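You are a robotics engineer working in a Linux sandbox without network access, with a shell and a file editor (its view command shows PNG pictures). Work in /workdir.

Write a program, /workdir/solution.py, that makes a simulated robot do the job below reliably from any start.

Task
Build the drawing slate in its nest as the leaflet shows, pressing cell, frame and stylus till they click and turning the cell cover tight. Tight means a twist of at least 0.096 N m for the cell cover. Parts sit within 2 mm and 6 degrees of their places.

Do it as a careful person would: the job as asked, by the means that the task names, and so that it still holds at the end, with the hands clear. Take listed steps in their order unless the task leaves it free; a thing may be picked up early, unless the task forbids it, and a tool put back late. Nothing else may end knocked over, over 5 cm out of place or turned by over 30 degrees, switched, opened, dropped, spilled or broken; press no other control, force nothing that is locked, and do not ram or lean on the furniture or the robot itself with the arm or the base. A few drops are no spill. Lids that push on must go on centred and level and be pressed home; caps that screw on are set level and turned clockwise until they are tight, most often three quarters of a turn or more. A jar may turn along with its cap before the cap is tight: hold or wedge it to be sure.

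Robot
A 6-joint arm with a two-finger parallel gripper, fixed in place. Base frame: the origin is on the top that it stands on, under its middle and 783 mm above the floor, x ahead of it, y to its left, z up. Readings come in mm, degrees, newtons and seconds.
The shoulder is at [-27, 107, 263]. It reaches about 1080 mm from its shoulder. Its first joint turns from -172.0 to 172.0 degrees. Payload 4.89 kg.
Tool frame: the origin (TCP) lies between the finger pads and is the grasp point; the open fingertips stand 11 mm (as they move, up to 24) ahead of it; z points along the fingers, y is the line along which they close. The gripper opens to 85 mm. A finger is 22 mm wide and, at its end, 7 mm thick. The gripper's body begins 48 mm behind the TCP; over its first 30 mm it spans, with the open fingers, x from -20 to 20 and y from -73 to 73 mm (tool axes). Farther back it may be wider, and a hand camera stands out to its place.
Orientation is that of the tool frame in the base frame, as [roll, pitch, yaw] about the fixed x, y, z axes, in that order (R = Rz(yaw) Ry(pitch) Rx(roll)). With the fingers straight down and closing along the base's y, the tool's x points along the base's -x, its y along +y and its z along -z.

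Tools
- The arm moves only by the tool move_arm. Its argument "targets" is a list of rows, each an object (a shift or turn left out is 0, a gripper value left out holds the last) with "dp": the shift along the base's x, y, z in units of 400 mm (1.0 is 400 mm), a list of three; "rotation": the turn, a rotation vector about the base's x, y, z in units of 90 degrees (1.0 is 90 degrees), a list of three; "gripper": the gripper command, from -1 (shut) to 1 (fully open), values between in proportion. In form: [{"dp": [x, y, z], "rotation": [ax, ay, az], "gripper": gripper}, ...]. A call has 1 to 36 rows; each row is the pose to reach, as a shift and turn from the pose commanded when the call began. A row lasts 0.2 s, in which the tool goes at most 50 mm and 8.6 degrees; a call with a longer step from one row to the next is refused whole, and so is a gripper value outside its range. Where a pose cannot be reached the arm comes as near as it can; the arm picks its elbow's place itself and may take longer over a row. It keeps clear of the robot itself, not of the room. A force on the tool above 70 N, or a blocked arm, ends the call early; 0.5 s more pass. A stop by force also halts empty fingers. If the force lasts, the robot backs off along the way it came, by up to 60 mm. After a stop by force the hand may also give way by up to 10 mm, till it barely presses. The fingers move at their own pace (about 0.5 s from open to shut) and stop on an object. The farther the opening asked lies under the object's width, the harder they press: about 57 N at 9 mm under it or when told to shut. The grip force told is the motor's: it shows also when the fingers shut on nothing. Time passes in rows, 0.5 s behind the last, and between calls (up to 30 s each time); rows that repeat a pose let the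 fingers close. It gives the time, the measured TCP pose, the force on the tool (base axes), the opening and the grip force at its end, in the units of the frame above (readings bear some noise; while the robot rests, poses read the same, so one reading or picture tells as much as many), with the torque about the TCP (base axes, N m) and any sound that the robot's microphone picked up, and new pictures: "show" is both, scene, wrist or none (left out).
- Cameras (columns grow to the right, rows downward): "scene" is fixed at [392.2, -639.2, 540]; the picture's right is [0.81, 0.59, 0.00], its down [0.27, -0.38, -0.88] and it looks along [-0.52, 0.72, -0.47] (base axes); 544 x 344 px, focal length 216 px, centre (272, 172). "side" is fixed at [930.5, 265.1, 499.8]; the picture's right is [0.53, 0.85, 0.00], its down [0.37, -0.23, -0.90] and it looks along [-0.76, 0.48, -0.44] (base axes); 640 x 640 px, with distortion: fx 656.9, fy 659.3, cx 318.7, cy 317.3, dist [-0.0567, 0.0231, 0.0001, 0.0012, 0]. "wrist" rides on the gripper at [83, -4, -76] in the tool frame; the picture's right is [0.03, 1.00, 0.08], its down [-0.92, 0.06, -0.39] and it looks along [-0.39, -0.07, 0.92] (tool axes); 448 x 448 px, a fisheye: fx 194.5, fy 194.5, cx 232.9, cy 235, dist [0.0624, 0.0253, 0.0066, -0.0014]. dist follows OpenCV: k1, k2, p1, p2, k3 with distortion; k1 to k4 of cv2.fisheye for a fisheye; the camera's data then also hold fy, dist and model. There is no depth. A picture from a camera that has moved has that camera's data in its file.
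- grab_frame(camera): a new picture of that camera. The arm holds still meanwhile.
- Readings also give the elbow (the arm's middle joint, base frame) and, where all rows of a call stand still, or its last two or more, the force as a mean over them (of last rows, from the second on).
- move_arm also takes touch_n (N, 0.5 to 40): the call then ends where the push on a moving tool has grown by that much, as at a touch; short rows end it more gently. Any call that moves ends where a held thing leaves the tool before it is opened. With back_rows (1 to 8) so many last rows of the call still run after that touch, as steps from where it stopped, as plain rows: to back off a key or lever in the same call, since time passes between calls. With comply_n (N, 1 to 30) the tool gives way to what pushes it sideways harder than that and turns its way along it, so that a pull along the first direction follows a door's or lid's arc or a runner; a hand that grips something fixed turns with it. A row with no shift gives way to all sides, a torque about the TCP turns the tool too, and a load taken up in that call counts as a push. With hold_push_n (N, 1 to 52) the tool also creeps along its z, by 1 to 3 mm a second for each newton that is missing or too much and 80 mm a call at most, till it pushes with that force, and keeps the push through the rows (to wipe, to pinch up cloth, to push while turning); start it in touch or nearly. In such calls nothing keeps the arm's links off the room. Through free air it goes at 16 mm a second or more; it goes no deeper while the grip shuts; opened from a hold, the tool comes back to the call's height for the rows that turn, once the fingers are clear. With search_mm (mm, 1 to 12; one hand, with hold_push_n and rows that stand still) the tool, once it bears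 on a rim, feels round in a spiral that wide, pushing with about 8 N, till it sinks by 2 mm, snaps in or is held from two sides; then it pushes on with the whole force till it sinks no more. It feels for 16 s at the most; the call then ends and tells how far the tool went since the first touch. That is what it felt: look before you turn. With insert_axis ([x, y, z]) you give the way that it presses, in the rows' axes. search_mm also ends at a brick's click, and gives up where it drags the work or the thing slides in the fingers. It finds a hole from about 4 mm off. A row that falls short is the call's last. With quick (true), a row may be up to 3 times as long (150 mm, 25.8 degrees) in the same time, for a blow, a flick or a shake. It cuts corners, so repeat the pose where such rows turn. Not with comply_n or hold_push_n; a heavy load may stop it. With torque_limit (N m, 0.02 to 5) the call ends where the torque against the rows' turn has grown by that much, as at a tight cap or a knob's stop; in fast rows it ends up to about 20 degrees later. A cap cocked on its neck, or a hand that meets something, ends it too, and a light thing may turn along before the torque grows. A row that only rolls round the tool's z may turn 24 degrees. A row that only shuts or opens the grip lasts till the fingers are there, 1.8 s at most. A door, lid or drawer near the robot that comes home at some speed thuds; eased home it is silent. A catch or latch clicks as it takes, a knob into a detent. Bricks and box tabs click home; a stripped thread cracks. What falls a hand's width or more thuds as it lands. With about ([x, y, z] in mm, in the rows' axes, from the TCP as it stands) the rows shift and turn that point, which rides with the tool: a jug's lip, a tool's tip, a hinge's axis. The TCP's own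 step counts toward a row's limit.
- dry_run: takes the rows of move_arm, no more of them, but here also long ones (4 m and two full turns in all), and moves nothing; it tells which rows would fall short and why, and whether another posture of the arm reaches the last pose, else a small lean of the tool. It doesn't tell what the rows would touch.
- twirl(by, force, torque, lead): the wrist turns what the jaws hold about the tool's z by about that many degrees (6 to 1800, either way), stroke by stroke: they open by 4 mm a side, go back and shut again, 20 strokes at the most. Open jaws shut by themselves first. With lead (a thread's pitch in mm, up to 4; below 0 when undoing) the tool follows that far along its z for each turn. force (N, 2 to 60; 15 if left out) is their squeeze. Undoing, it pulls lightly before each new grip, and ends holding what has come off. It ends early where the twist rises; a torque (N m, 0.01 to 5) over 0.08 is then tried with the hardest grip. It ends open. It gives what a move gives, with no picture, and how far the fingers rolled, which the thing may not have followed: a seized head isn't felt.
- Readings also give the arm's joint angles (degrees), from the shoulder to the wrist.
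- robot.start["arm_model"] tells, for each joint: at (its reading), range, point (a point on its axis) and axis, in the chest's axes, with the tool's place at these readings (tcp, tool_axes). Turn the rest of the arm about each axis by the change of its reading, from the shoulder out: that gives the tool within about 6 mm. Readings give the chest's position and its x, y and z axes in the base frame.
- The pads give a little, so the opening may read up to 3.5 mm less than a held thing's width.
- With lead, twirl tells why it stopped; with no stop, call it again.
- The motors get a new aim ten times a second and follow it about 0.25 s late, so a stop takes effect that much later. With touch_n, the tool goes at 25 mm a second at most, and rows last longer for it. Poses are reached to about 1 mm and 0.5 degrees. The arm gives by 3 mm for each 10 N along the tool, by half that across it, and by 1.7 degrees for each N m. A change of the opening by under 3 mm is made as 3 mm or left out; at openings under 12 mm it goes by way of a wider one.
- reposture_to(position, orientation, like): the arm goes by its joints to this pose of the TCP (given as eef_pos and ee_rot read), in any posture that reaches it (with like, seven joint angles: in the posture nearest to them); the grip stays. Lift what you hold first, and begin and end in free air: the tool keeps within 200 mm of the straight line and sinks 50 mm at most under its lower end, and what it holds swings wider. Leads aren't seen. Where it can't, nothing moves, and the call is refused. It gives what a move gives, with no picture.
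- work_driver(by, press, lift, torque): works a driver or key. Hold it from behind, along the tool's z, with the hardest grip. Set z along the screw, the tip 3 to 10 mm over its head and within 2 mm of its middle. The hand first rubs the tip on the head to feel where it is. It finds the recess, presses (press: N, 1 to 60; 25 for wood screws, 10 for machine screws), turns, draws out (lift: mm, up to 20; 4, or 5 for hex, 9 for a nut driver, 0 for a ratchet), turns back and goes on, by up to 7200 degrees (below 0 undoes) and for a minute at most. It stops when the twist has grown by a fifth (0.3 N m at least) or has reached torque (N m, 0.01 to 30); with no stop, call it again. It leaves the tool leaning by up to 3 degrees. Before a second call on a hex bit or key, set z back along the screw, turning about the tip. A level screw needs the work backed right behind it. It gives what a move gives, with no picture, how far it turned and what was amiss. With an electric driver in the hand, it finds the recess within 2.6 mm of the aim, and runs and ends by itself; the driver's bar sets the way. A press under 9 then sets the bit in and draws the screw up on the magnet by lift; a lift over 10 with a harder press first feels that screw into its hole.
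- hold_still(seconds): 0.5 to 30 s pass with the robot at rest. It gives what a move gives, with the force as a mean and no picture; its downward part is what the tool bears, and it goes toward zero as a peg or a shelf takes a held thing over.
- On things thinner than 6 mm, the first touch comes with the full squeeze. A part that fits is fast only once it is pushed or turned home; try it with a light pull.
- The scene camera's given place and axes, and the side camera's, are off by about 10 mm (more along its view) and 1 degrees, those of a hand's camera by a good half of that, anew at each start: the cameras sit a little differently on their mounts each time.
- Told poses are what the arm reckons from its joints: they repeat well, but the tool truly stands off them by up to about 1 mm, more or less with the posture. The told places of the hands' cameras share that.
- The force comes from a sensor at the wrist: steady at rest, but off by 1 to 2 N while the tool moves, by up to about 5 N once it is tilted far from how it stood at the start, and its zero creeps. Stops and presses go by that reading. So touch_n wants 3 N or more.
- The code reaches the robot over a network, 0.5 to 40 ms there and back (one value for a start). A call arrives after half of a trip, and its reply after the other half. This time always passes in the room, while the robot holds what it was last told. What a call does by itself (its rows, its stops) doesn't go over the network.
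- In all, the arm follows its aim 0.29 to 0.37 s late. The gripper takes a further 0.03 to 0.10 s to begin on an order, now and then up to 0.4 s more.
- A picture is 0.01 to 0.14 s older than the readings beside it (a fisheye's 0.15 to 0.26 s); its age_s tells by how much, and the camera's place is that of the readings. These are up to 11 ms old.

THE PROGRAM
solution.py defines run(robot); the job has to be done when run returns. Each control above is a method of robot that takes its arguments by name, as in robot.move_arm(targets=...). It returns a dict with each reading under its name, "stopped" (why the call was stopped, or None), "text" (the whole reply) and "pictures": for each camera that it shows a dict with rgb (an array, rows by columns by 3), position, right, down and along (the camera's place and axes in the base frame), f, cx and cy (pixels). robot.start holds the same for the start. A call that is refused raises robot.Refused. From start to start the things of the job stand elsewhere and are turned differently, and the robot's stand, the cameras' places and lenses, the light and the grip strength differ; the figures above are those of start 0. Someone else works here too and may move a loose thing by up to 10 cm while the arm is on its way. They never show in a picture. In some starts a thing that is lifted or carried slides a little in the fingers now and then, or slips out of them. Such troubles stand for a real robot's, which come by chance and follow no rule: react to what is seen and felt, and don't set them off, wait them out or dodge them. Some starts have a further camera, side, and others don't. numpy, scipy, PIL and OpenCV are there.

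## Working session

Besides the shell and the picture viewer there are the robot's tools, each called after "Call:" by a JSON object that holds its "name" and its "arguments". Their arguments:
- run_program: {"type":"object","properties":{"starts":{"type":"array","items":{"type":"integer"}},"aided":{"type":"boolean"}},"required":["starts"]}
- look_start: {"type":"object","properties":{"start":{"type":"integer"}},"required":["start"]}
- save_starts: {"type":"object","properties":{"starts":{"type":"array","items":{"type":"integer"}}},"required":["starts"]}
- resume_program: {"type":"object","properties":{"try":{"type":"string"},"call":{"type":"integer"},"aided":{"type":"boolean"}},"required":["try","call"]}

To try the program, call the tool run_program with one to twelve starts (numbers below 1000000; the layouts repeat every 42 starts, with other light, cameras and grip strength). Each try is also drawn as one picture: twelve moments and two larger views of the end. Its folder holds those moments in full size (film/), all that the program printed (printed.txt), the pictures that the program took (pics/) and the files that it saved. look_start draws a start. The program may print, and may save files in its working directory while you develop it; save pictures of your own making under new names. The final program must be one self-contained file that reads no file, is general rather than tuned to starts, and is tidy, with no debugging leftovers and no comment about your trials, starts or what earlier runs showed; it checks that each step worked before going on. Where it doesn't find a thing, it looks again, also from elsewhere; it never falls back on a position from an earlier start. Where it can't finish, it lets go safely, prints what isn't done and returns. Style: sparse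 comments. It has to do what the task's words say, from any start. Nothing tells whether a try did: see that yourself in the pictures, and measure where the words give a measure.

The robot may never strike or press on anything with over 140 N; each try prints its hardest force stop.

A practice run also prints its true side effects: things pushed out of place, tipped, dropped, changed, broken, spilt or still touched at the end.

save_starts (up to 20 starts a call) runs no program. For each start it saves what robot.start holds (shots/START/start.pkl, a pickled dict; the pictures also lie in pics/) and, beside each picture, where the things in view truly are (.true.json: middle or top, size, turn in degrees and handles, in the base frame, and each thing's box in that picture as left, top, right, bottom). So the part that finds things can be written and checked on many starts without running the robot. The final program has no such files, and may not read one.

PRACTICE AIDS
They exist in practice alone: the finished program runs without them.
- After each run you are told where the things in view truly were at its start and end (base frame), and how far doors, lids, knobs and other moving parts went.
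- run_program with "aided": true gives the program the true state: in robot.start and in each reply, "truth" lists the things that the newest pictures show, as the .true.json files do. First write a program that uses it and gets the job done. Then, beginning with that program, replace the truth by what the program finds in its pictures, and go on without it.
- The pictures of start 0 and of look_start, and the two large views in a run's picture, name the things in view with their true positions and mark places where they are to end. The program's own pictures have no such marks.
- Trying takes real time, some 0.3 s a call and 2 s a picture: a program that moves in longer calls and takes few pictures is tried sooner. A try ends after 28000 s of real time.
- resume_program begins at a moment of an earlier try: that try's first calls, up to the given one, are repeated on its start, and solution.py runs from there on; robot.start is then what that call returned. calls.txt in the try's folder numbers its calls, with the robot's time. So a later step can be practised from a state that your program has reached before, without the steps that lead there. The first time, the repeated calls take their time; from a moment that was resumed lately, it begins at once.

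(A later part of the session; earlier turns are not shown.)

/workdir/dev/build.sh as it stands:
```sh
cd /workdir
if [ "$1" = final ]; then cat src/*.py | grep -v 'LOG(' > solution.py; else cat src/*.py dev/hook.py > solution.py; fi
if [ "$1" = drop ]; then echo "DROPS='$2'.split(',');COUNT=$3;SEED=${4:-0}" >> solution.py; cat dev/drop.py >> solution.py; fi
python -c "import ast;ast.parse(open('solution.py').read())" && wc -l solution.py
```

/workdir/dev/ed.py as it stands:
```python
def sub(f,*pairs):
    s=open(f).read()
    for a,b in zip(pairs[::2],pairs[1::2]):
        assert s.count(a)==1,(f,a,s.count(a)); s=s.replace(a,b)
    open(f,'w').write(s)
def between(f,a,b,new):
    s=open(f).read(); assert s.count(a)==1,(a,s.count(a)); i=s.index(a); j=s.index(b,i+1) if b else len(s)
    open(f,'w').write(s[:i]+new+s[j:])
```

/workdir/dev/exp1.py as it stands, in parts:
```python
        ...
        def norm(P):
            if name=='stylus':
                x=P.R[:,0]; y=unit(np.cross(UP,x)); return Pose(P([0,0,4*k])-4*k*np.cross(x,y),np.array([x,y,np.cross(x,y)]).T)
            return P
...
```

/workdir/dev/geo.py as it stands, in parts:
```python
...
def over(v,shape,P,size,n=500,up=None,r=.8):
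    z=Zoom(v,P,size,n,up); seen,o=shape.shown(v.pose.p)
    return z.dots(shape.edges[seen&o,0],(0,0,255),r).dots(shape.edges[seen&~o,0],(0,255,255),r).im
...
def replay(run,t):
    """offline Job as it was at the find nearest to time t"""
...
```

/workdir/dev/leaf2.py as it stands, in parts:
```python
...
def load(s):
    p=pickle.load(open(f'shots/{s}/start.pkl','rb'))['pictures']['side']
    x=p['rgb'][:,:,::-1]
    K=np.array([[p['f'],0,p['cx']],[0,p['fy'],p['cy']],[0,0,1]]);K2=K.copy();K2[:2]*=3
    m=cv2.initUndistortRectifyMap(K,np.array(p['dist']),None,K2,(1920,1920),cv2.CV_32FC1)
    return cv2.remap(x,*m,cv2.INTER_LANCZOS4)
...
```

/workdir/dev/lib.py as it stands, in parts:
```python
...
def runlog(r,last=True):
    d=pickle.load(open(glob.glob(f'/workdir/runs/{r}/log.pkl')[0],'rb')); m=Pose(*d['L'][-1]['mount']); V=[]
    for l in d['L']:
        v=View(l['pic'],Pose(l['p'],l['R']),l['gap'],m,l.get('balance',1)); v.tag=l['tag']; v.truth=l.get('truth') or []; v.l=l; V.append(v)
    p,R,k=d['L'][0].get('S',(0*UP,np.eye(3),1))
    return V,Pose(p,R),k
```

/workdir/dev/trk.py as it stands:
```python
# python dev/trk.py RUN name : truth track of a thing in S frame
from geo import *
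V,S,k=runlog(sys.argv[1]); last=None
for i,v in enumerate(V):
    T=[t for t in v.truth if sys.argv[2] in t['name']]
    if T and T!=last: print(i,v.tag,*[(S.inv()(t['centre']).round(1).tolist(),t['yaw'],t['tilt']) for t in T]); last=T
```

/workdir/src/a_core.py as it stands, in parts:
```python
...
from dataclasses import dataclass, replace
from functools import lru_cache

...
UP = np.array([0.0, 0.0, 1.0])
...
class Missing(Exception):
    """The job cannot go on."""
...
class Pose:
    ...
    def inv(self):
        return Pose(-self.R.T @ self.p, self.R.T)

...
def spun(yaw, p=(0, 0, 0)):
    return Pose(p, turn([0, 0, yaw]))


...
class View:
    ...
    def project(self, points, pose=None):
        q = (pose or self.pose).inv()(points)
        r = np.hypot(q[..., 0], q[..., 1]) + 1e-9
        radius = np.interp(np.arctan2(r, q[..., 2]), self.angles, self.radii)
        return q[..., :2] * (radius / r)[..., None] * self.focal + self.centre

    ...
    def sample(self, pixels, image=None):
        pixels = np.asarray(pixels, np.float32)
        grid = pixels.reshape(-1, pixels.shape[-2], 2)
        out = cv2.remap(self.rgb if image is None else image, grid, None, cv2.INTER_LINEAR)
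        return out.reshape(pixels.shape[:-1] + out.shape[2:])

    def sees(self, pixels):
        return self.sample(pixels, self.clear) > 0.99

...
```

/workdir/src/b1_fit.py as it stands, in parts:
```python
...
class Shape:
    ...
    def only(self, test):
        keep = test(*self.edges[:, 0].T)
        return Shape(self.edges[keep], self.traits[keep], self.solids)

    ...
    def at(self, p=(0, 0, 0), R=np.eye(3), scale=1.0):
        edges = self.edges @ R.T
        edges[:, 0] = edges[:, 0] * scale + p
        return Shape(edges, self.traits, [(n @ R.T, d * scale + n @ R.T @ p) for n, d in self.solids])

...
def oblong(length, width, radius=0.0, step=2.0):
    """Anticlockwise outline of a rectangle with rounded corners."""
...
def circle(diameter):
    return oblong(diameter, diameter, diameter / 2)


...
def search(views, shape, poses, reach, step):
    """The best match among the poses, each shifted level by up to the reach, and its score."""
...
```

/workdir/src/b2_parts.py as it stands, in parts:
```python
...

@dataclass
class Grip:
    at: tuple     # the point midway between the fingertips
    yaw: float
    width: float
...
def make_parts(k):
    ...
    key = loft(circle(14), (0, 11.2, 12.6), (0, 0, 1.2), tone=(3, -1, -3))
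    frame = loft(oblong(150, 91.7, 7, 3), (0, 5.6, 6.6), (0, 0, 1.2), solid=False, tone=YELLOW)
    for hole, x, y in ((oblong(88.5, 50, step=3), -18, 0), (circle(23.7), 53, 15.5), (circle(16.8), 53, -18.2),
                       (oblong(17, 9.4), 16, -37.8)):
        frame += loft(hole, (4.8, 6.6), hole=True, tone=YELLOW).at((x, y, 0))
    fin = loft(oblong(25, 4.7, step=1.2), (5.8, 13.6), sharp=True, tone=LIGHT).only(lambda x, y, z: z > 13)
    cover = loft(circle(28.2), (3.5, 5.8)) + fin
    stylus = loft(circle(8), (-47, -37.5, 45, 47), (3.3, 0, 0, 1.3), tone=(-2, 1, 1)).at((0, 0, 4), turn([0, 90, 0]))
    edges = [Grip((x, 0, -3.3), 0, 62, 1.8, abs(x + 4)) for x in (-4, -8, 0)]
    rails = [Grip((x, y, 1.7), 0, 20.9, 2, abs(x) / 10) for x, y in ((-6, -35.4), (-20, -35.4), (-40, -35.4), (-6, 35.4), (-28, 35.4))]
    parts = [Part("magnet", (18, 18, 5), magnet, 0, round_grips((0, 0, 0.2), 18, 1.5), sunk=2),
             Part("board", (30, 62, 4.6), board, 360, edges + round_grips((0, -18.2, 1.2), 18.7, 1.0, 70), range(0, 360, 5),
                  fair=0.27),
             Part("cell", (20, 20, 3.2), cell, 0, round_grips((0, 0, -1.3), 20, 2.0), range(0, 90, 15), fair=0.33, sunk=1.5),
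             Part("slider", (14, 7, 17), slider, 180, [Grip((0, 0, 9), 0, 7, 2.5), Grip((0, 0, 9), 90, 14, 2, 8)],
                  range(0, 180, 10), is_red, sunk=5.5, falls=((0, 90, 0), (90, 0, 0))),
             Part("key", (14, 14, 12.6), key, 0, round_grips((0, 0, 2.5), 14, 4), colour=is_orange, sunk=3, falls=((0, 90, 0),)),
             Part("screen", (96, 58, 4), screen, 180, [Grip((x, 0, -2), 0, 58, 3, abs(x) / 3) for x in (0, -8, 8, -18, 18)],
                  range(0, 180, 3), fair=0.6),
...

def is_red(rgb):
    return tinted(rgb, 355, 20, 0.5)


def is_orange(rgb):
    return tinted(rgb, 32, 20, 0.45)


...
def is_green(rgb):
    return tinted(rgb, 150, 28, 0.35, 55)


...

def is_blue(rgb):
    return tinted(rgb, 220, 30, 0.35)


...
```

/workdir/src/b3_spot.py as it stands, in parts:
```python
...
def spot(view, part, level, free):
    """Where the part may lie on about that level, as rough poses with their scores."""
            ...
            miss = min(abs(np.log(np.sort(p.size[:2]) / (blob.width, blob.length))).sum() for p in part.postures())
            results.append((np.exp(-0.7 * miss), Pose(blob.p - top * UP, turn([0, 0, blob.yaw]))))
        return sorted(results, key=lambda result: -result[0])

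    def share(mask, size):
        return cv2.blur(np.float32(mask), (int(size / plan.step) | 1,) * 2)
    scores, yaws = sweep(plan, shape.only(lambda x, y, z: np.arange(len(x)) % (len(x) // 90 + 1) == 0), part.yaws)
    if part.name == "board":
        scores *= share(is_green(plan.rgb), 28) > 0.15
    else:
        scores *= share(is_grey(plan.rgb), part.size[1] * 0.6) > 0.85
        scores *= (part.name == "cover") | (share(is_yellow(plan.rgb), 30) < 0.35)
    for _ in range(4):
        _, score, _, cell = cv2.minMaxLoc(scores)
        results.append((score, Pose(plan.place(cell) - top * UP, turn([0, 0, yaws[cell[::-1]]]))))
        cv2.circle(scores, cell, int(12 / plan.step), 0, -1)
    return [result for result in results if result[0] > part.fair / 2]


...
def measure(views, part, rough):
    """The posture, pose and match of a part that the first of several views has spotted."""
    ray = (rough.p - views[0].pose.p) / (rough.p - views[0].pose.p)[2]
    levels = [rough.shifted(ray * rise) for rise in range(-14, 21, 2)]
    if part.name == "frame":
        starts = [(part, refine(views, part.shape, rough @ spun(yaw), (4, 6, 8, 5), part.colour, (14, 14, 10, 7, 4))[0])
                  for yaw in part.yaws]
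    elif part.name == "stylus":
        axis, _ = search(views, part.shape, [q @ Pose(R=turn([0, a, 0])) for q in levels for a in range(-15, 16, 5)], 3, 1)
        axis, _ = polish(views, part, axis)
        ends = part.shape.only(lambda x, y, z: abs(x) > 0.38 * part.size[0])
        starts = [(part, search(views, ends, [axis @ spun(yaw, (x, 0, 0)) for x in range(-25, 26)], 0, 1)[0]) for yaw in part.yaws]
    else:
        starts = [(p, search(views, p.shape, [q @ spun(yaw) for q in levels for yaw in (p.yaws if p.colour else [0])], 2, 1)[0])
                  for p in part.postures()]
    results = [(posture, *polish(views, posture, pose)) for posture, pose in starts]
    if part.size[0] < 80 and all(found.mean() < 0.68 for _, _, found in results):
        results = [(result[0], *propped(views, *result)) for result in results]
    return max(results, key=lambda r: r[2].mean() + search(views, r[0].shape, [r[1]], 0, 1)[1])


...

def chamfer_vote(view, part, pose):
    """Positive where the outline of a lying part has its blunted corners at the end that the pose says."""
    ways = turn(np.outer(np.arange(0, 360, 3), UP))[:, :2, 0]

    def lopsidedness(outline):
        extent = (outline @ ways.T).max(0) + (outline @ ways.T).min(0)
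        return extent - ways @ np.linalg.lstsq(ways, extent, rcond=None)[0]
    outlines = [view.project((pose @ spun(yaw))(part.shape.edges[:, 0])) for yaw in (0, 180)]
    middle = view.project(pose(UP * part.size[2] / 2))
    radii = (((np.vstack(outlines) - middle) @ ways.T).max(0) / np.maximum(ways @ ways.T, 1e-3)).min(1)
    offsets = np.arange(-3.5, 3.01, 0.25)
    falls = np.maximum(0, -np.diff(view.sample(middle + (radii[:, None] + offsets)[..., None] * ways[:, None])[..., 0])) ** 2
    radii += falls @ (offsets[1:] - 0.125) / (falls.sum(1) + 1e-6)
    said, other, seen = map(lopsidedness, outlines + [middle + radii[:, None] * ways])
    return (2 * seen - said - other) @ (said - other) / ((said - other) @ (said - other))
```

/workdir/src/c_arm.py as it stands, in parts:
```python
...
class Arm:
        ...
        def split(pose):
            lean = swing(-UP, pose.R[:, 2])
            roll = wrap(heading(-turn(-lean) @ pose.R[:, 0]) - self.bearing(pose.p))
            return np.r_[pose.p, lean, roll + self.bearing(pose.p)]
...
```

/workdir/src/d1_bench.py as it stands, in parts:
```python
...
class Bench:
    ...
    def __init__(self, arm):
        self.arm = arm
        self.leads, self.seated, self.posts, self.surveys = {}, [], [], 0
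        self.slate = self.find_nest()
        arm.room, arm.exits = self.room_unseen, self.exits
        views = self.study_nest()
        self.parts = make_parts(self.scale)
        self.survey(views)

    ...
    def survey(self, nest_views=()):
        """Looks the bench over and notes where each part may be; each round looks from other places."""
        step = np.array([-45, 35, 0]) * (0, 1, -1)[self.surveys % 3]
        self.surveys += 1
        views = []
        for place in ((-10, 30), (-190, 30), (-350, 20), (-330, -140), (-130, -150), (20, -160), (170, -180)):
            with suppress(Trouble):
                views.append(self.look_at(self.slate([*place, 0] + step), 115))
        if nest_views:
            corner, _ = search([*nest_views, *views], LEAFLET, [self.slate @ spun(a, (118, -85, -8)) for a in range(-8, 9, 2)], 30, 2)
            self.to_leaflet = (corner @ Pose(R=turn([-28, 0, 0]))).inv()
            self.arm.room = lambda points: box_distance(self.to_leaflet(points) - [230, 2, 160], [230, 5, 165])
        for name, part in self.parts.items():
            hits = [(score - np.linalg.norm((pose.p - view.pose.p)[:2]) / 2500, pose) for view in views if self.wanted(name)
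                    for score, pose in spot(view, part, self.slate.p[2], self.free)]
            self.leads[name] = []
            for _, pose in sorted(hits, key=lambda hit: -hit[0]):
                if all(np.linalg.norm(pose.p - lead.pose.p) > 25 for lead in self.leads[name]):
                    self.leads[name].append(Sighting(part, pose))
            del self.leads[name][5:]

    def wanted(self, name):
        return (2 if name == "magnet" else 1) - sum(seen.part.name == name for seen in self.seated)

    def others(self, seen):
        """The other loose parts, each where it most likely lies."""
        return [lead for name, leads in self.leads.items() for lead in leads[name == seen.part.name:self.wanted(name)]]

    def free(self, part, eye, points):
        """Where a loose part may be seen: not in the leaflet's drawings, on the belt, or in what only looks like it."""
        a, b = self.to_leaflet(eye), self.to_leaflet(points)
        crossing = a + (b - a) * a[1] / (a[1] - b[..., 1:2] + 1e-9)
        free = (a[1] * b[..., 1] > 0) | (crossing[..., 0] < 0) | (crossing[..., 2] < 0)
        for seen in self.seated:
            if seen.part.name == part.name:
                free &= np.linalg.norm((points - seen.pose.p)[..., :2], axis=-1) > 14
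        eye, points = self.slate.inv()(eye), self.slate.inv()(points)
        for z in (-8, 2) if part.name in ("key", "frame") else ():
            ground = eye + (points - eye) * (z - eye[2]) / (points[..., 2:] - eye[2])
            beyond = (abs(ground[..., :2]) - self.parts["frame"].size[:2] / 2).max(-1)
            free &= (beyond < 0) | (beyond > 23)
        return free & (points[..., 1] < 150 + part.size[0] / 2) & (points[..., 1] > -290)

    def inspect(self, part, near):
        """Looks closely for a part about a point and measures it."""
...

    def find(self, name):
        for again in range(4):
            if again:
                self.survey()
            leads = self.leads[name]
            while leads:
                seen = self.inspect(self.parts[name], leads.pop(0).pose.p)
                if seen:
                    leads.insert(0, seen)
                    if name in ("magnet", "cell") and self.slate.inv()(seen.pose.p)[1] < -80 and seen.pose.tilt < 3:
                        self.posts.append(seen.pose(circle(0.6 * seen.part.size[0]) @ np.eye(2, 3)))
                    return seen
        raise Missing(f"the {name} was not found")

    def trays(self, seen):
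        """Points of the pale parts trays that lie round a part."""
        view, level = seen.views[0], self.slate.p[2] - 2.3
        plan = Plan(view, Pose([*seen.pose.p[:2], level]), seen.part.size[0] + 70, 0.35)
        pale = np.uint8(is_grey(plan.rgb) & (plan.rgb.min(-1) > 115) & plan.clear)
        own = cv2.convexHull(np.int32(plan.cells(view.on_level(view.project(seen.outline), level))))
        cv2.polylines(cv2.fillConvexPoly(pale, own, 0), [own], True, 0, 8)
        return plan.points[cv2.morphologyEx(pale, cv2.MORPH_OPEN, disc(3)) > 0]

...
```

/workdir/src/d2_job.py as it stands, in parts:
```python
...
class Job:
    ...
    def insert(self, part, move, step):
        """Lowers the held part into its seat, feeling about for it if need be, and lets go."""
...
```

View /workdir/v/a.png

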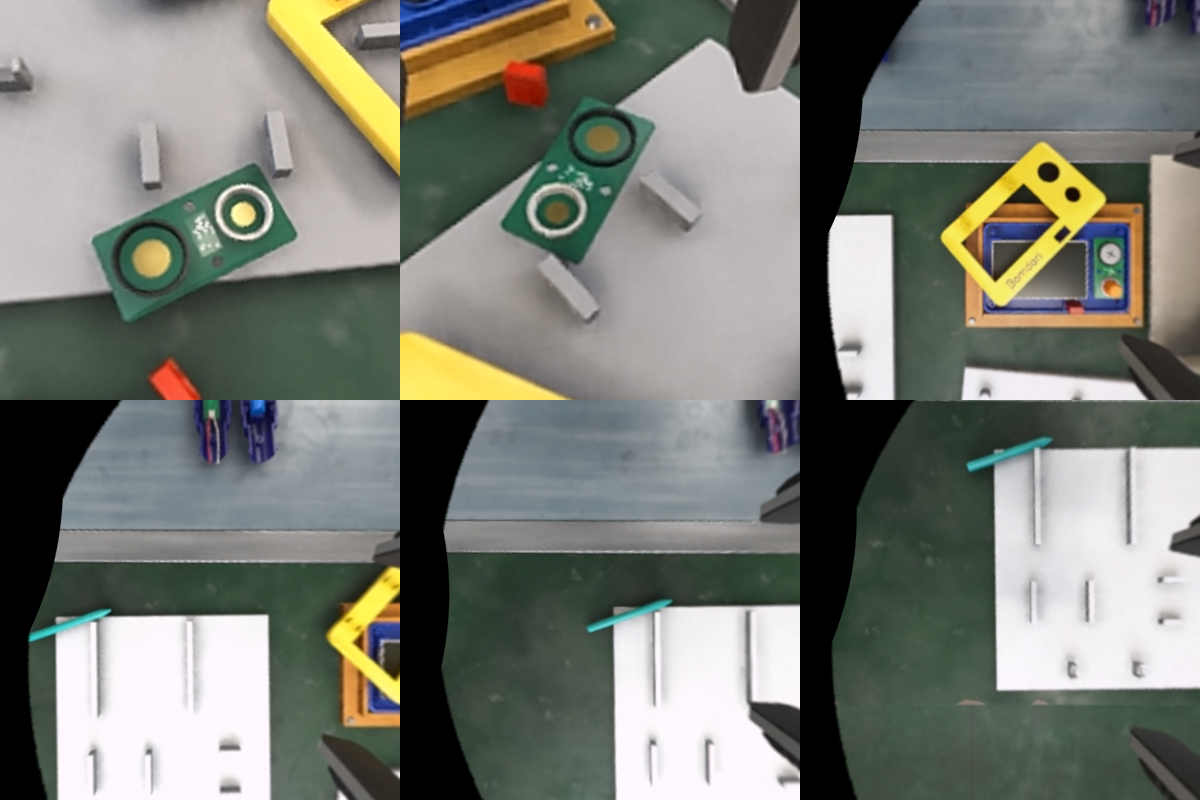

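```bash
cd /workdir; cat dev/evalspot.py; ls runs | tr '\n' ' '; cat > dev/t.py <<'E'
from geo import *
import glob
out=[]
for r in sorted(glob.glob('runs/02[5-9]*')+glob.glob('runs/03[0-6]*')):
    run=r[5:]; d=pickle.load(open(r+'/log.pkl','rb')); V,S,k=runlog(run); row=[]
    for name,P in (('key',(53,-18.2,21.3)),('frame',(34,0,16.2))):
        ss=[s for s in d['S'] if s['name']==name and s['tag']=='inspect' and np.linalg.norm(S.inv()(s['p'])[:2]-((53,-18) if name=='key' else (0,0)))<10]
        if not ss: continue
        v=V[ss[0]['views'][0]]
        hsv=lambda pts:cv2.cvtColor(v.sample(v.project(S(pts)))[None],cv2.COLOR_RGB2HSV)[0][v.sees(v.project(S(pts)))]
        o=oblong(150*k+26,92*k+26); n=hsv(np.c_[o,np.full(len(o),-2)]); c=circle(7); a=hsv(np.c_[c,np.zeros(len(c))]+np.multiply(P,k))
        row.append('%d/%.1f:%d-%d-%d/%.1f'%(*np.median(a,0)[:2],*np.percentile(n[:,0],(15,50,90)),np.median(n[:,1])))
    out.append(run[9:]+' '+' '.join(row))
print(' | '.join(out))
E
python dev/t.py
```

```text
from geo import *
import time
from multiprocessing import Pool
NAMES=dict(magnet='round magnet',cell='coin cell',cover='cell cover',key='erase key',slider='lock slider',stylus='stylus',board='slate circuit board',screen='screen panel',frame='slate frame')
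LV=dict(magnet=5.5,cell=5.5,cover=-5,board=5.5,screen=5.5,key=-6,slider=-6,stylus=-6,frame=2)
def one(s):
    cv2.setNumThreads(1)
    V,S,k=cal(s); parts=make_parts(k); out=[]
    def free(part,eye,pts):
        e,q=S.inv()(eye),S.inv()(pts); ok=np.ones(q.shape[:2],bool)
        if part.name in('key','frame'):
            for z in (-8,2):
                d=(abs(e+(q-e)*(z-e[2])/(q[...,2:]-e[2]))[...,:2]-np.array([75,46])*k).max(-1); ok&=(d<0)|(d>23)
        return ok
    for i,v in enumerate(V[:-1]):
        for n in sys.argv[1:] or NAMES:
            if v.tag==NAMES[n]+':top' and V[i+1].tag==NAMES[n]+':pre':
                T=[t for t in v.truth if t['name']==NAMES[n]]
                if not T: continue
                t=min(T,key=lambda t:np.linalg.norm((t['centre']-v.pose.p)[:2])); c=np.array(t['centre']); t0=time.time()
                C=spot(v,parts[n],S.p[2]+LV[n],free); near=[x for x in C if np.linalg.norm((x[1].p-c)[:2])<20]
                false=max([x[0] for x in C if min(np.linalg.norm((x[1].p-u['centre'])[:2]) for u in T)>20],default=0)
                if not near: out.append((n,s,i,None)); continue
                p,P,q=measure(V[i:i+2],parts[n],near[0][1])
                e=P(UP*(6.5*k if n=='frame' else p.size[2]/2))-c
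                out.append((n,s,i,[s,near[0][0],false,np.hypot(*e[:2]),e[2],wrap(P.yaw-t['yaw'],90 if p.body else p.period) if p.period and n!='key' else 0,(90 if p.body else P.tilt)-min(t['tilt'],180-t['tilt']),*q],over(v,p.shape.at(P.p,P.R),c,p.size.max()*1.6,250),over(V[i+1],p.shape.at(P.p,P.R),c,p.size.max()*1.6,250),time.time()-t0))
    return out
if __name__=='__main__':
    R=sum(Pool(2).map(one,range(36)),[]); ims=[]
    for n in sys.argv[1:] or NAMES:
        r=[x for x in R if x[0]==n and x[3]]; a=np.array([x[3] for x in r]); print(n,'missed',[x[1] for x in R if x[0]==n and not x[3]],'t %.1f'%np.mean([x[6] for x in r]),'(score false xy z yaw tilt q q)'); print(np.percentile(a[:,1:],[0,50,100],axis=0))
        for x,b in zip(r,a):
            if b[3]>2 or abs(b[4])>2 or abs(b[5])>3 or abs(b[6])>3.5 and n!='stylus' or min(b[7:])<.4:
                print('   bad',b); cv2.putText(x[4],f'{n} {x[1]}',(2,14),0,.5,(255,0,255),1); ims+=x[4:6]
    if ims: cv2.imwrite('v/a.png',mont(ims[:36],6))
002_start1 005_start0 006_start0 007_start0 008_start0 009_start0 009_start17 009_start20 009_start24 010_start1 010_start10 010_start11 010_start12 010_start2 010_start3 010_start4 010_start5 010_start6 010_start7 010_start8 010_start9 011_start13 011_start14 011_start15 011_start16 011_start18 011_start19 011_start21 011_start22 011_start23 011_start25 011_start26 011_start27 012_start11 012_start28 012_start29 013_start28 013_start30 013_start31 013_start32 013_start33 013_start34 013_start35 014_start1 015_start1 016_start1 017_start1 018_start0 019_start0 020_start1 021_start1 022_start1 023_start1 023_start3 024_start1 024_start3 025_start1 025_start3 026_start3 027_start3 028_start3 028_start4 028_start5 028_start6 029_start16 029_start17 029_start2 029_start20 030_start16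 030_start2 030_start24 030_start32 031_start2 031_start32 032_start16 032_start24 032_start26 032_start32 033_start0 033_start10 033_start11 033_start7 033_start8 033_start9 034_start12 034_start13 034_start14 034_start15 034_start18 034_start19 034_start21 034_start22 035_start23 035_start25 035_start27 035_start28 035_start29 035_start30 035_start31 035_start33 036_start28 036_start34 036_start35 036_start36 036_start37 036_start38 036_start39 036_start40 036_start41 037_start43 037_start45 037_start46 037_start48 037_start49 037_start50 Traceback (most recent call last):
  File "/workdir/dev/t.py", line 5, in <module>
    run=r[5:]; d=pickle.load(open(r+'/log.pkl','rb')); V,S,k=runlog(run); row=[]
                             ~~~~^^^^^^^^^^^^^^^^^^^
FileNotFoundError: [Errno 2] No such file or directory: 'runs/026_start3/log.pkl'
```

```bash
cd /workdir && sed -i "s#sorted(glob.glob('runs/02\[5-9\]\*')+glob.glob('runs/03\[0-6\]\*'))#sorted(glob.glob('runs/03[2-6]*'))#" dev/t.py && python dev/t.py
```

```text
16  | 24 24/0.6:29-30-32/0.6 47/0.7:28-29-31/0.7 | 26 27/0.7:30-31-37/0.6 50/0.7:31-32-35/0.6 | 32 29/0.7:35-36-39/0.6 48/0.6:35-36-37/0.6 | 0 34/0.8:28-30-32/0.6 60/0.6:29-30-32/0.6 | 10 24/0.8:28-29-30/0.6 54/0.6:27-30-31/0.6 | 11 31/0.7:25-26-29/0.5 56/0.5:23-26-43/0.6 | 7 21/0.7:23-25-27/0.6 46/0.9:22-25-27/0.6 | 8 20/0.7:28-29-30/0.5 49/0.6:27-29-30/0.5 | 9 23/0.8:27-28-312/0.6 54/0.8:27-28-33/0.6 | 12 32/0.9:22-28-30/0.5 54/0.7:27-29-39/0.6 | 13 25/0.6:28-30-34/0.5 58/0.7:28-29-31/0.5 | 14 32/0.9:36-37-38/0.7 49/0.9:35-37-39/0.7 | 15 23/0.8:25-26-28/0.6 51/0.9:25-27-28/0.6 | 18 28/0.7:28-29-30/0.5 58/0.6:29-30-30/0.5 | 19 28/0.7:27-28-30/0.6 55/0.8:26-27-28/0.6 | 21 31/0.8:36-37-39/0.5 54/0.7:36-38-41/0.6 | 22 20/0.7:24-25-29/0.6 50/0.7:24-25-27/0.6 | 23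 26/0.9:30-30-31/0.6 51/0.7:30-32-33/0.7 | 25 22/0.8:27-28-30/0.5 43/0.7:27-28-30/0.6 | 27 25/0.8:31-32-37/0.6 47/0.8:30-32-36/0.7 | 28 43/0.4:27-32-43/0.3 46/0.5:25-41-44/0.5 | 29 21/0.8:25-26-28/0.6 50/0.8:26-27-35/0.6 | 30 29/0.8:28-30-31/0.6 45/0.7:28-30-31/0.7 | 31 25/0.7:32-36-48/0.6 59/0.6:31-39-43/0.6 | 33 31/0.6:31-32-39/0.6 48/0.6:29-30-32/0.6 | 28 42/0.5:29-39-44/0.4 45/0.5:25-41-44/0.5 | 34 22/0.8:29-29-31/0.6 52/0.7:29-30-32/0.6 | 35 19/0.8:29-29-30/0.6 44/0.8:28-30-31/0.6 | 36 18/0.7:23-24-25/0.5 44/0.8:23-25-26/0.5 | 37 28/0.9:34-36-37/0.7 51/0.8:33-36-37/0.7 | 38 29/0.9:28-30-31/0.6 51/0.7:30-31-33/0.6 | 39 27/0.8:23-28-28/0.5 48/0.6:27-28-30/0.6 | 40 26/0.7:23-31-33/0.7 50/0.8:30-31-35/0.7 | 41 30/0.7:24-25-27/0.5 46/0.6:24-26-33/0.5
```

```bash
cd /workdir && sed -n 1,22p src/a_core.py && cat > dev/e.py <<'E'
from ed import *
sub('src/b2_parts.py',
'''    edges = [Grip((x, 0, -3.3), 0, 62, 1.8, abs(x + 4)) for x in (-4, -8, 0)]
''','''    edges = [Grip((x, 0, -3.3), 0, 62, 1.8, abs(x + 4)) for x in (-4, -8, 0)]
    edges += [Grip((x, 0, -0.6), 0, 62, 0.8, 35) for x in (-4, -12, 8)] + [Grip((0, y, -0.6), 90, 30, 0.8, 35) for y in (0, -14, 14)]
''',
'''def is_red(rgb):''','''def guises(part):
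    """Further ways to make out a part that has fallen on its face, or on something of its own shade."""
    changes = {"magnet": [{"colour": is_dark}],
               "cell": [{"shape": part.shape.only(lambda x, y, z: np.hypot(x, y) > 7), "yaws": range(1)}],
               "key": [{"colour": None, "fair": 0.35}],
               "frame": [{"colour": partial(tinted, hue=hue, spread=20, saturation=0.25)} for hue in (58, 64)]}
    return [replace(part, **change) for change in changes.get(part.name, [])]


def is_red(rgb):''',
'''def is_blue(rgb):''','''def is_dark(rgb):
    return (rgb.max(-1) < 100) & (rgb.min(-1) > 0.8 * rgb.max(-1))


def is_blue(rgb):''',
'''

@dataclass
class Grip:''','''SUPPORTS = {"magnet": [circle(11)], "cell": [circle(12)], "board": [oblong(20, 6) + [0, y] for y in (-21, 21)],
            "screen": [oblong(6, 42) + [x, 0] for x in (-29, 29)]}


@dataclass
class Grip:''')
sub('src/b3_spot.py',
'''        scores *= share(is_green(plan.rgb), 28) > 0.15
''','''        scores *= share(is_green(plan.rgb), 28) > 0.15
    elif part.name == "key":
        scores *= share(is_orange(plan.rgb), 8) > 0.85
''','(p.yaws if p.colour else [0])','(p.yaws if part.falls or p.colour else [0])',
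'''def chamfer_vote(''','''def cross_match(views, cell, pose):
    """How plainly the cell's plus sign shows on its upper face."""
    cross = cell.shape.only(lambda x, y, z: np.hypot(x, y) < 7)
    return max(search([view], cross, [pose @ spun(yaw) for yaw in range(0, 90, 8)], 1.5, 0.5)[1] for view in views)


def chamfer_vote(''')
sub('src/d1_bench.py',
'self.leads, self.seated, self.posts, self.surveys = {}, [], [], 0','self.leads, self.seated, self.posts, self.strayed, self.surveys = {}, [], [], set(), 0',
'''for view in views if self.wanted(name)
                    for score, pose in spot(view, part, self.slate.p[2], self.free)]''','''for view in views if self.wanted(name)
                    for guise in self.looks(name) for score, pose in spot(view, guise, self.slate.p[2], self.free)]''',
'''    def others(self, seen):''','''    def looks(self, name):
        return [self.parts[name]] + (guises(self.parts[name]) if name in self.strayed else [])

    def others(self, seen):''',
'if seen.part.name == part.name:','if seen.part.name == "magnet" and part.name in ("magnet", "cell") and not part.shape.tone.any():',
'if part.name in ("key", "frame") else ():','if part.colour in (is_orange, is_yellow) else ():')
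between('src/d1_bench.py','    def find(self, name):','    def trays(','''    def find(self, name):
        for again in range(4):
            if again:
                self.survey()
            leads = self.leads[name]
            while leads:
                near = leads.pop(0).pose.p
                for seen in filter(None, (self.inspect(guise, near) for guise in self.looks(name))):
                    leads.insert(0, seen)
                    x, y, z = self.slate.inv()(seen.pose.p)
                    if (x < -110 or y < -80) and 3 < z < 8.5 and seen.pose.tilt < 3:
                        self.posts += [seen.pose(self.scale * outline @ np.eye(2, 3)) for outline in SUPPORTS.get(name, [])]
                    return seen
            if again:
                self.strayed.add(name)
        raise Missing(f"the {name} was not found")

''')
sub('src/a_core.py','import lru_cache','import lru_cache, partial')
E
cat dev/ed.py; python dev/e.py; sh dev/build.sh; grep -n "def runlog" -A12 dev/lib.py; head -8 dev/lib.py
```

```text
"""Builds the pocket drawing slate in its nest, guided by the hand camera and by touch."""
import itertools
from contextlib import suppress
from dataclasses import dataclass, replace
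from functools import lru_cache

import cv2
import numpy as np
from scipy.spatial.transform import Rotation

UP = np.array([0.0, 0.0, 1.0])
QUARTER = np.array([[0.0, -1.0], [1.0, 0.0]])


class Trouble(Exception):
    """A move did not work out; it can be tried again."""


class Missing(Exception):
    """The job cannot go on."""


def sub(f,*pairs):
    s=open(f).read()
    for a,b in zip(pairs[::2],pairs[1::2]):
        assert s.count(a)==1,(f,a,s.count(a)); s=s.replace(a,b)
    open(f,'w').write(s)
def between(f,a,b,new):
    s=open(f).read(); assert s.count(a)==1,(a,s.count(a)); i=s.index(a); j=s.index(b,i+1) if b else len(s)
    open(f,'w').write(s[:i]+new+s[j:])
1609 solution.py
51:def runlog(r,last=True):
52-    d=pickle.load(open(glob.glob(f'/workdir/runs/{r}/log.pkl')[0],'rb')); m=Pose(*d['L'][-1]['mount']); V=[]
53-    for l in d['L']:
54-        v=View(l['pic'],Pose(l['p'],l['R']),l['gap'],m,l.get('balance',1)); v.tag=l['tag']; v.truth=l.get('truth') or []; v.l=l; V.append(v)
55-    p,R,k=d['L'][0].get('S',(0*UP,np.eye(3),1))
56-    return V,Pose(p,R),k
import sys,glob,pickle,os,re
sys.path.insert(0,'/workdir/dev')
from mont import mont
for f in sorted(glob.glob('/workdir/src/*.py')): exec(compile(open(f).read(),f,'exec'))
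np.set_printoptions(suppress=True,precision=2,linewidth=200)
def survey(s):
    f=sorted(g for g in glob.glob(f'/workdir/runs/*_start{s}/log.pkl') if 9<=int(g.split('/')[-2][:3])<=SURV)[-1]
    d=pickle.load(open(f,'rb')); m=Pose(); V=[]
```

```bash
cd /workdir && cat > dev/e.py <<'E'
from ed import *
sub('src/d1_bench.py','if seen.part.name == "magnet" and part.name in ("magnet", "cell") and not part.shape.tone.any():','if seen.part.name == part.name:')
E
python dev/e.py; cat > dev/stray.py <<'E'
# python dev/stray.py RUN:name:first ... : how the spotters do on a strayed part in the nearest logged views
from geo import *
NAMES=dict(magnet='round magnet',cell='coin cell',cover='cell cover',key='erase key',slider='lock slider',stylus='stylus',board='slate circuit board',screen='screen panel',frame='slate frame')
for a in sys.argv[1:]:
    run,name,t0=a.split(':'); job,_,V=replay(run,1e9); b=job.bench; S=b.slate; b.strayed={name}; V=V[int(t0):]
    t=[t for v in V for t in v.truth if t['name']==NAMES[name]][-1]; c=np.array(t['centre']); print(a,S.inv()(c),t['tilt'])
    V=sorted([v for v in V if v.sees(v.project([c,c]))[0]],key=lambda v:np.linalg.norm(v.pose.p-c))[:4]
    for g in b.looks(name):
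        row=[]; best=None
        for v in V:
            H=spot(v,g,S.p[2],b.free); ok=[h for h in H if np.linalg.norm((h[1].p-c)[:2])<15+g.size[0]/10]
            row.append('%d: %.2f/%.2f'%(np.linalg.norm(v.pose.p-c),ok[0][0] if ok else 0,max([h[0] for h in H if not any(h is o for o in ok)],default=0)))
            if ok and not best:
                w=[u for u in V if np.linalg.norm(u.pose.p-v.pose.p)>40][:1]; p,P,q=measure([v]+w,g,ok[0][1]); best=(P(UP*p.size[2]/2)-c,round(P.tilt),q,bool(p.body))
                if name=='cell': best+=(cross_match([v]+w,b.parts['cell'],P),)
        print('  ',' '.join(row),best)
E
python dev/trk.py 032_start16 'coin cell' | tail -1; python dev/stray.py 037_start43:key:70 037_start48:magnet:21 037_start50:cell:60 037_start49:frame:95
```

```text
52  ([-28.2, -104.6, -6.3], 152.0, 180)
037_start43:key:70 [ 55.79 -56.57   6.22] 0
   123: 0.00/0.00 194: 0.00/0.55 213: 0.00/0.00 215: 0.00/0.00 None
   123: 0.36/0.00 194: 0.00/0.00 213: 0.00/0.00 215: 0.31/0.00 (array([ 0.86, -0.28,  1.49]), 8, array([0.86, 0.73]), False)
037_start48:magnet:21 [  -8.49 -112.14   -0.64] 36
   129: 0.48/0.74 134: 0.42/0.55 135: 0.00/0.50 136: 0.50/0.77 (array([ 0.5 , -0.35, -0.19]), 0, array([0.43, 0.58]), False)
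   129: 0.00/0.83 134: 0.00/0.72 135: 0.00/0.77 136: 0.00/0.94 None
037_start50:cell:60 [ 109.95 -122.31   -0.49] 180
   135: 0.22/0.26 188: 0.20/0.30 203: 0.23/0.26 206: 0.20/0.29 (array([ -2.27, -13.02,   2.9 ]), 0, array([0.22, 0.25]), False, np.float64(0.42516737637925395))
   135: 0.50/0.46 188: 0.73/0.45 203: 0.65/0.49 206: 0.62/0.51 (array([ 0.22,  0.75, -0.69]), 0, array([0.58, 0.66]), False, np.float64(0.16666532724297703))
037_start49:frame:95 [-32.59  49.26  12.84] 12
   151: 0.00/0.72 152: 0.00/0.71 153: 0.00/0.73 154: 0.00/0.71 None
   151: 0.83/0.00 152: 0.86/0.00 153: 0.85/0.00 154: 0.86/0.00 (array([-0.51, -0.48, -3.58]), 12, array([0.72, 0.76]), False)
   151: 0.83/0.00 152: 0.86/0.00 153: 0.85/0.00 154: 0.86/0.00 (array([-0.51, -0.49, -3.58]), 12, array([0.71, 0.76]), False)
```

```bash
cd /workdir && cat > dev/t.py <<'E'
from geo import *
V,S,k=runlog('037_start48'); c=S((-8.49,-112.14,-.64)); V=sorted([v for v in V[21:] if v.sees(v.project([c,c]))[0]],key=lambda v:np.linalg.norm(v.pose.p-c))[:5]
for v in V: print(S.inv()(v.pose.p),v.sample(v.project([c,S((-8,-92,-8)),S((-8,-130,-2))])).round().tolist())
g=make_parts(k)['magnet']; ims=[]
for a,b in ((0,1),(0,2),(1,3),(0,3)):
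    p,P,q=measure([V[a],V[b]],g,Pose(c-2.3*UP)); print(P.tilt,q); ims+=[over(V[i],p.shape.at(P.p,P.R),c,40,200) for i in (a,b)]
cv2.imwrite('v/a.png',np.hstack(ims))
import glob
out=[]
for r in sorted(glob.glob('runs/03[2-6]*')):
    run=r[5:]; d=pickle.load(open(r+'/log.pkl','rb')); V,S,k=runlog(run); g=make_parts(k)['cell']
    out+=[round(cross_match([V[i] for i in s['views']],g,Pose(s['p'],s['R'])),2) for s in d['S'] if s['name']=='cell' and s['tag']=='inspect']
print(np.sort(out))
E
python dev/t.py; python dev/stray.py 032_start16:cell:52
```

```text
[  -6.56 -113.68  129.06] [[58.0, 55.0, 54.0], [50.0, 61.0, 54.0], [169.0, 167.0, 169.0]]
[   4.38 -148.16  128.3 ] [[64.0, 61.0, 59.0], [60.0, 72.0, 64.0], [202.0, 201.0, 202.0]]
[   4.72 -150.39  128.51] [[51.0, 48.0, 48.0], [50.0, 61.0, 53.0], [161.0, 161.0, 161.0]]
[ -6.74 -67.28 128.16] [[63.0, 58.0, 58.0], [49.0, 60.0, 53.0], [203.0, 201.0, 203.0]]
[ -45.59 -135.25  128.91] [[52.0, 48.0, 47.0], [45.0, 55.0, 49.0], [153.0, 153.0, 153.0]]
8.537736462515939e-07 [0.44 0.27]
0.0 [0.56 0.15]
0.0 [0.29 0.61]
0.0 [0.42 0.58]
[0.27 0.71 0.72 0.72 0.72 0.73 0.73 0.73 0.73 0.74 0.74 0.74 0.74 0.74 0.74 0.74 0.74 0.75 0.75 0.75 0.75 0.75 0.75 0.75 0.75 0.75 0.76 0.76 0.76 0.76 0.76 0.76 0.76 0.77 0.77 0.77 0.77 0.77 0.77
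 0.77 0.77 0.77 0.77 0.77 0.77 0.77 0.77 0.77 0.77 0.77 0.77 0.78 0.78 0.78 0.78 0.78 0.78 0.78 0.78 0.78 0.78 0.78 0.79 0.79 0.79 0.79 0.79 0.79 0.79 0.79 0.79 0.79 0.8 ]
032_start16:cell:52 [ -28.22 -104.56   -6.31] 180
   134: 0.00/0.27 169: 0.00/0.30 170: 0.00/0.33 170: 0.20/0.31 (array([-0.49, -0.22, -1.08]), 0, array([0.19, 0.26]), False, np.float64(0.12370876426164926))
   134: 0.76/0.81 169: 0.76/0.52 170: 0.69/0.52 170: 0.81/0.54 (array([-0.34, -0.26, -1.33]), 0, array([0.57, 0.54]), False, np.float64(0.12255151175368313))
```

View /workdir/v/a.png

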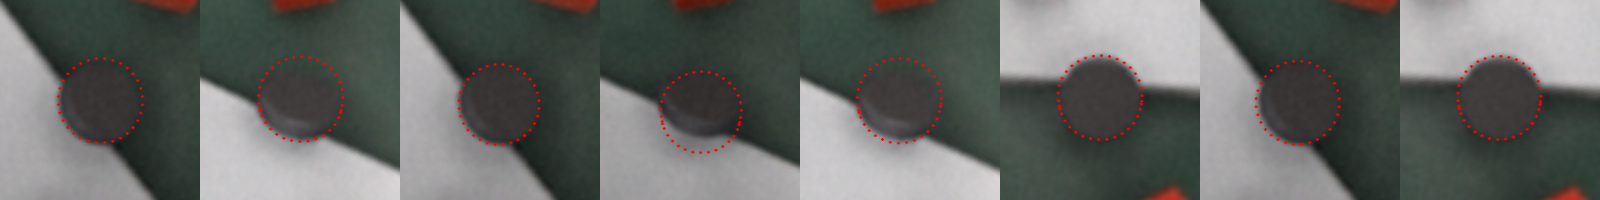

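```bash
cd /workdir && cat dev/evalcheck.py; (time python dev/evalcheck.py magnet,cell,cover,key,slider,board,stylus loose) 2>&1 | tail -40 > /tmp/before_loose; python dev/evalcheck.py magnet,cell,cover,key,slider,board,stylus > /tmp/before_seat 2>&1; cat /tmp/before_loose /tmp/before_seat | cut -c1-200
```

```text
# python dev/evalcheck.py names [full] : re-run inspect offline on logged views of seated parts
from geo import *
NAMES=dict(magnet='round magnet',cell='coin cell',cover='cell cover',key='erase key',slider='lock slider',stylus='stylus',board='slate circuit board',screen='screen panel',frame='slate frame')
names=sys.argv[1].split(','); full='full' in sys.argv; loose='loose' in sys.argv
res={n:[] for n in names}
for f in sorted(glob.glob('runs/03[1-9]*/log.pkl')+glob.glob('runs/0[4-9]*/log.pkl')):
    run=f.split('/')[1]; d=pickle.load(open(f,'rb'))
    if not d.get('B'): continue
    job,_,V=replay(run,0); b=job.bench; b.seated=[]
    for s in d['S']:
        if s['tag']!='inspect' or s['name'] not in names: continue
        part=b.parts[s['name']]; T=[t for t in V[s['views'][-1]].truth if t['name']==NAMES[part.name]]
        if not T: continue
        t=min(T,key=lambda t:np.linalg.norm(t['centre']-s['p'])); c=np.array(t['centre']); q=b.slate.inv()(c)
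        if np.linalg.norm((c-s['p'])[:2])>15: continue
        if (abs(q[0])<75 and abs(q[1])<46 and np.linalg.norm(q[:2]-[-18,25])>9)==loose: continue
        h=part.size[2]*(1 if part.name=='frame' else .5)
        b.look_at=lambda p,hh,above=1,y=None: V[s['views'][0 if above else -1 if y else 1]]
        M=[]; import lib; lib.LOG=lambda *a,**k: M.append(a[5])
        seen=b.inspect(part if full or loose else part.seated(),c-h*UP)
        if not seen: res[part.name].append((run,s['views'][-1],None,M)); continue
        e=seen.pose(UP*(h if not seen.part.body else seen.part.size[2]/2))-c
        res[part.name].append((run,s['views'][-1],np.r_[e,seen.pose.tilt],M[0]))
for n,R in res.items():
    E=np.array([r[2] for r in R if r[2] is not None])
    print(n,len(R),'rms',np.sqrt((E**2).mean(0)),'min match',min(np.mean(r[3]) for r in R if len(r[3])).round(2))
    for r in R:
        if r[2] is None or np.linalg.norm(r[2][:2])>1.8 or abs(r[2][2])>1.8 or r[2][3]>6: print('   ',*r)
Still running in the background as job /tmp/bash_jobs.1000/09b7de1f1fa3 (pid 9433).
```

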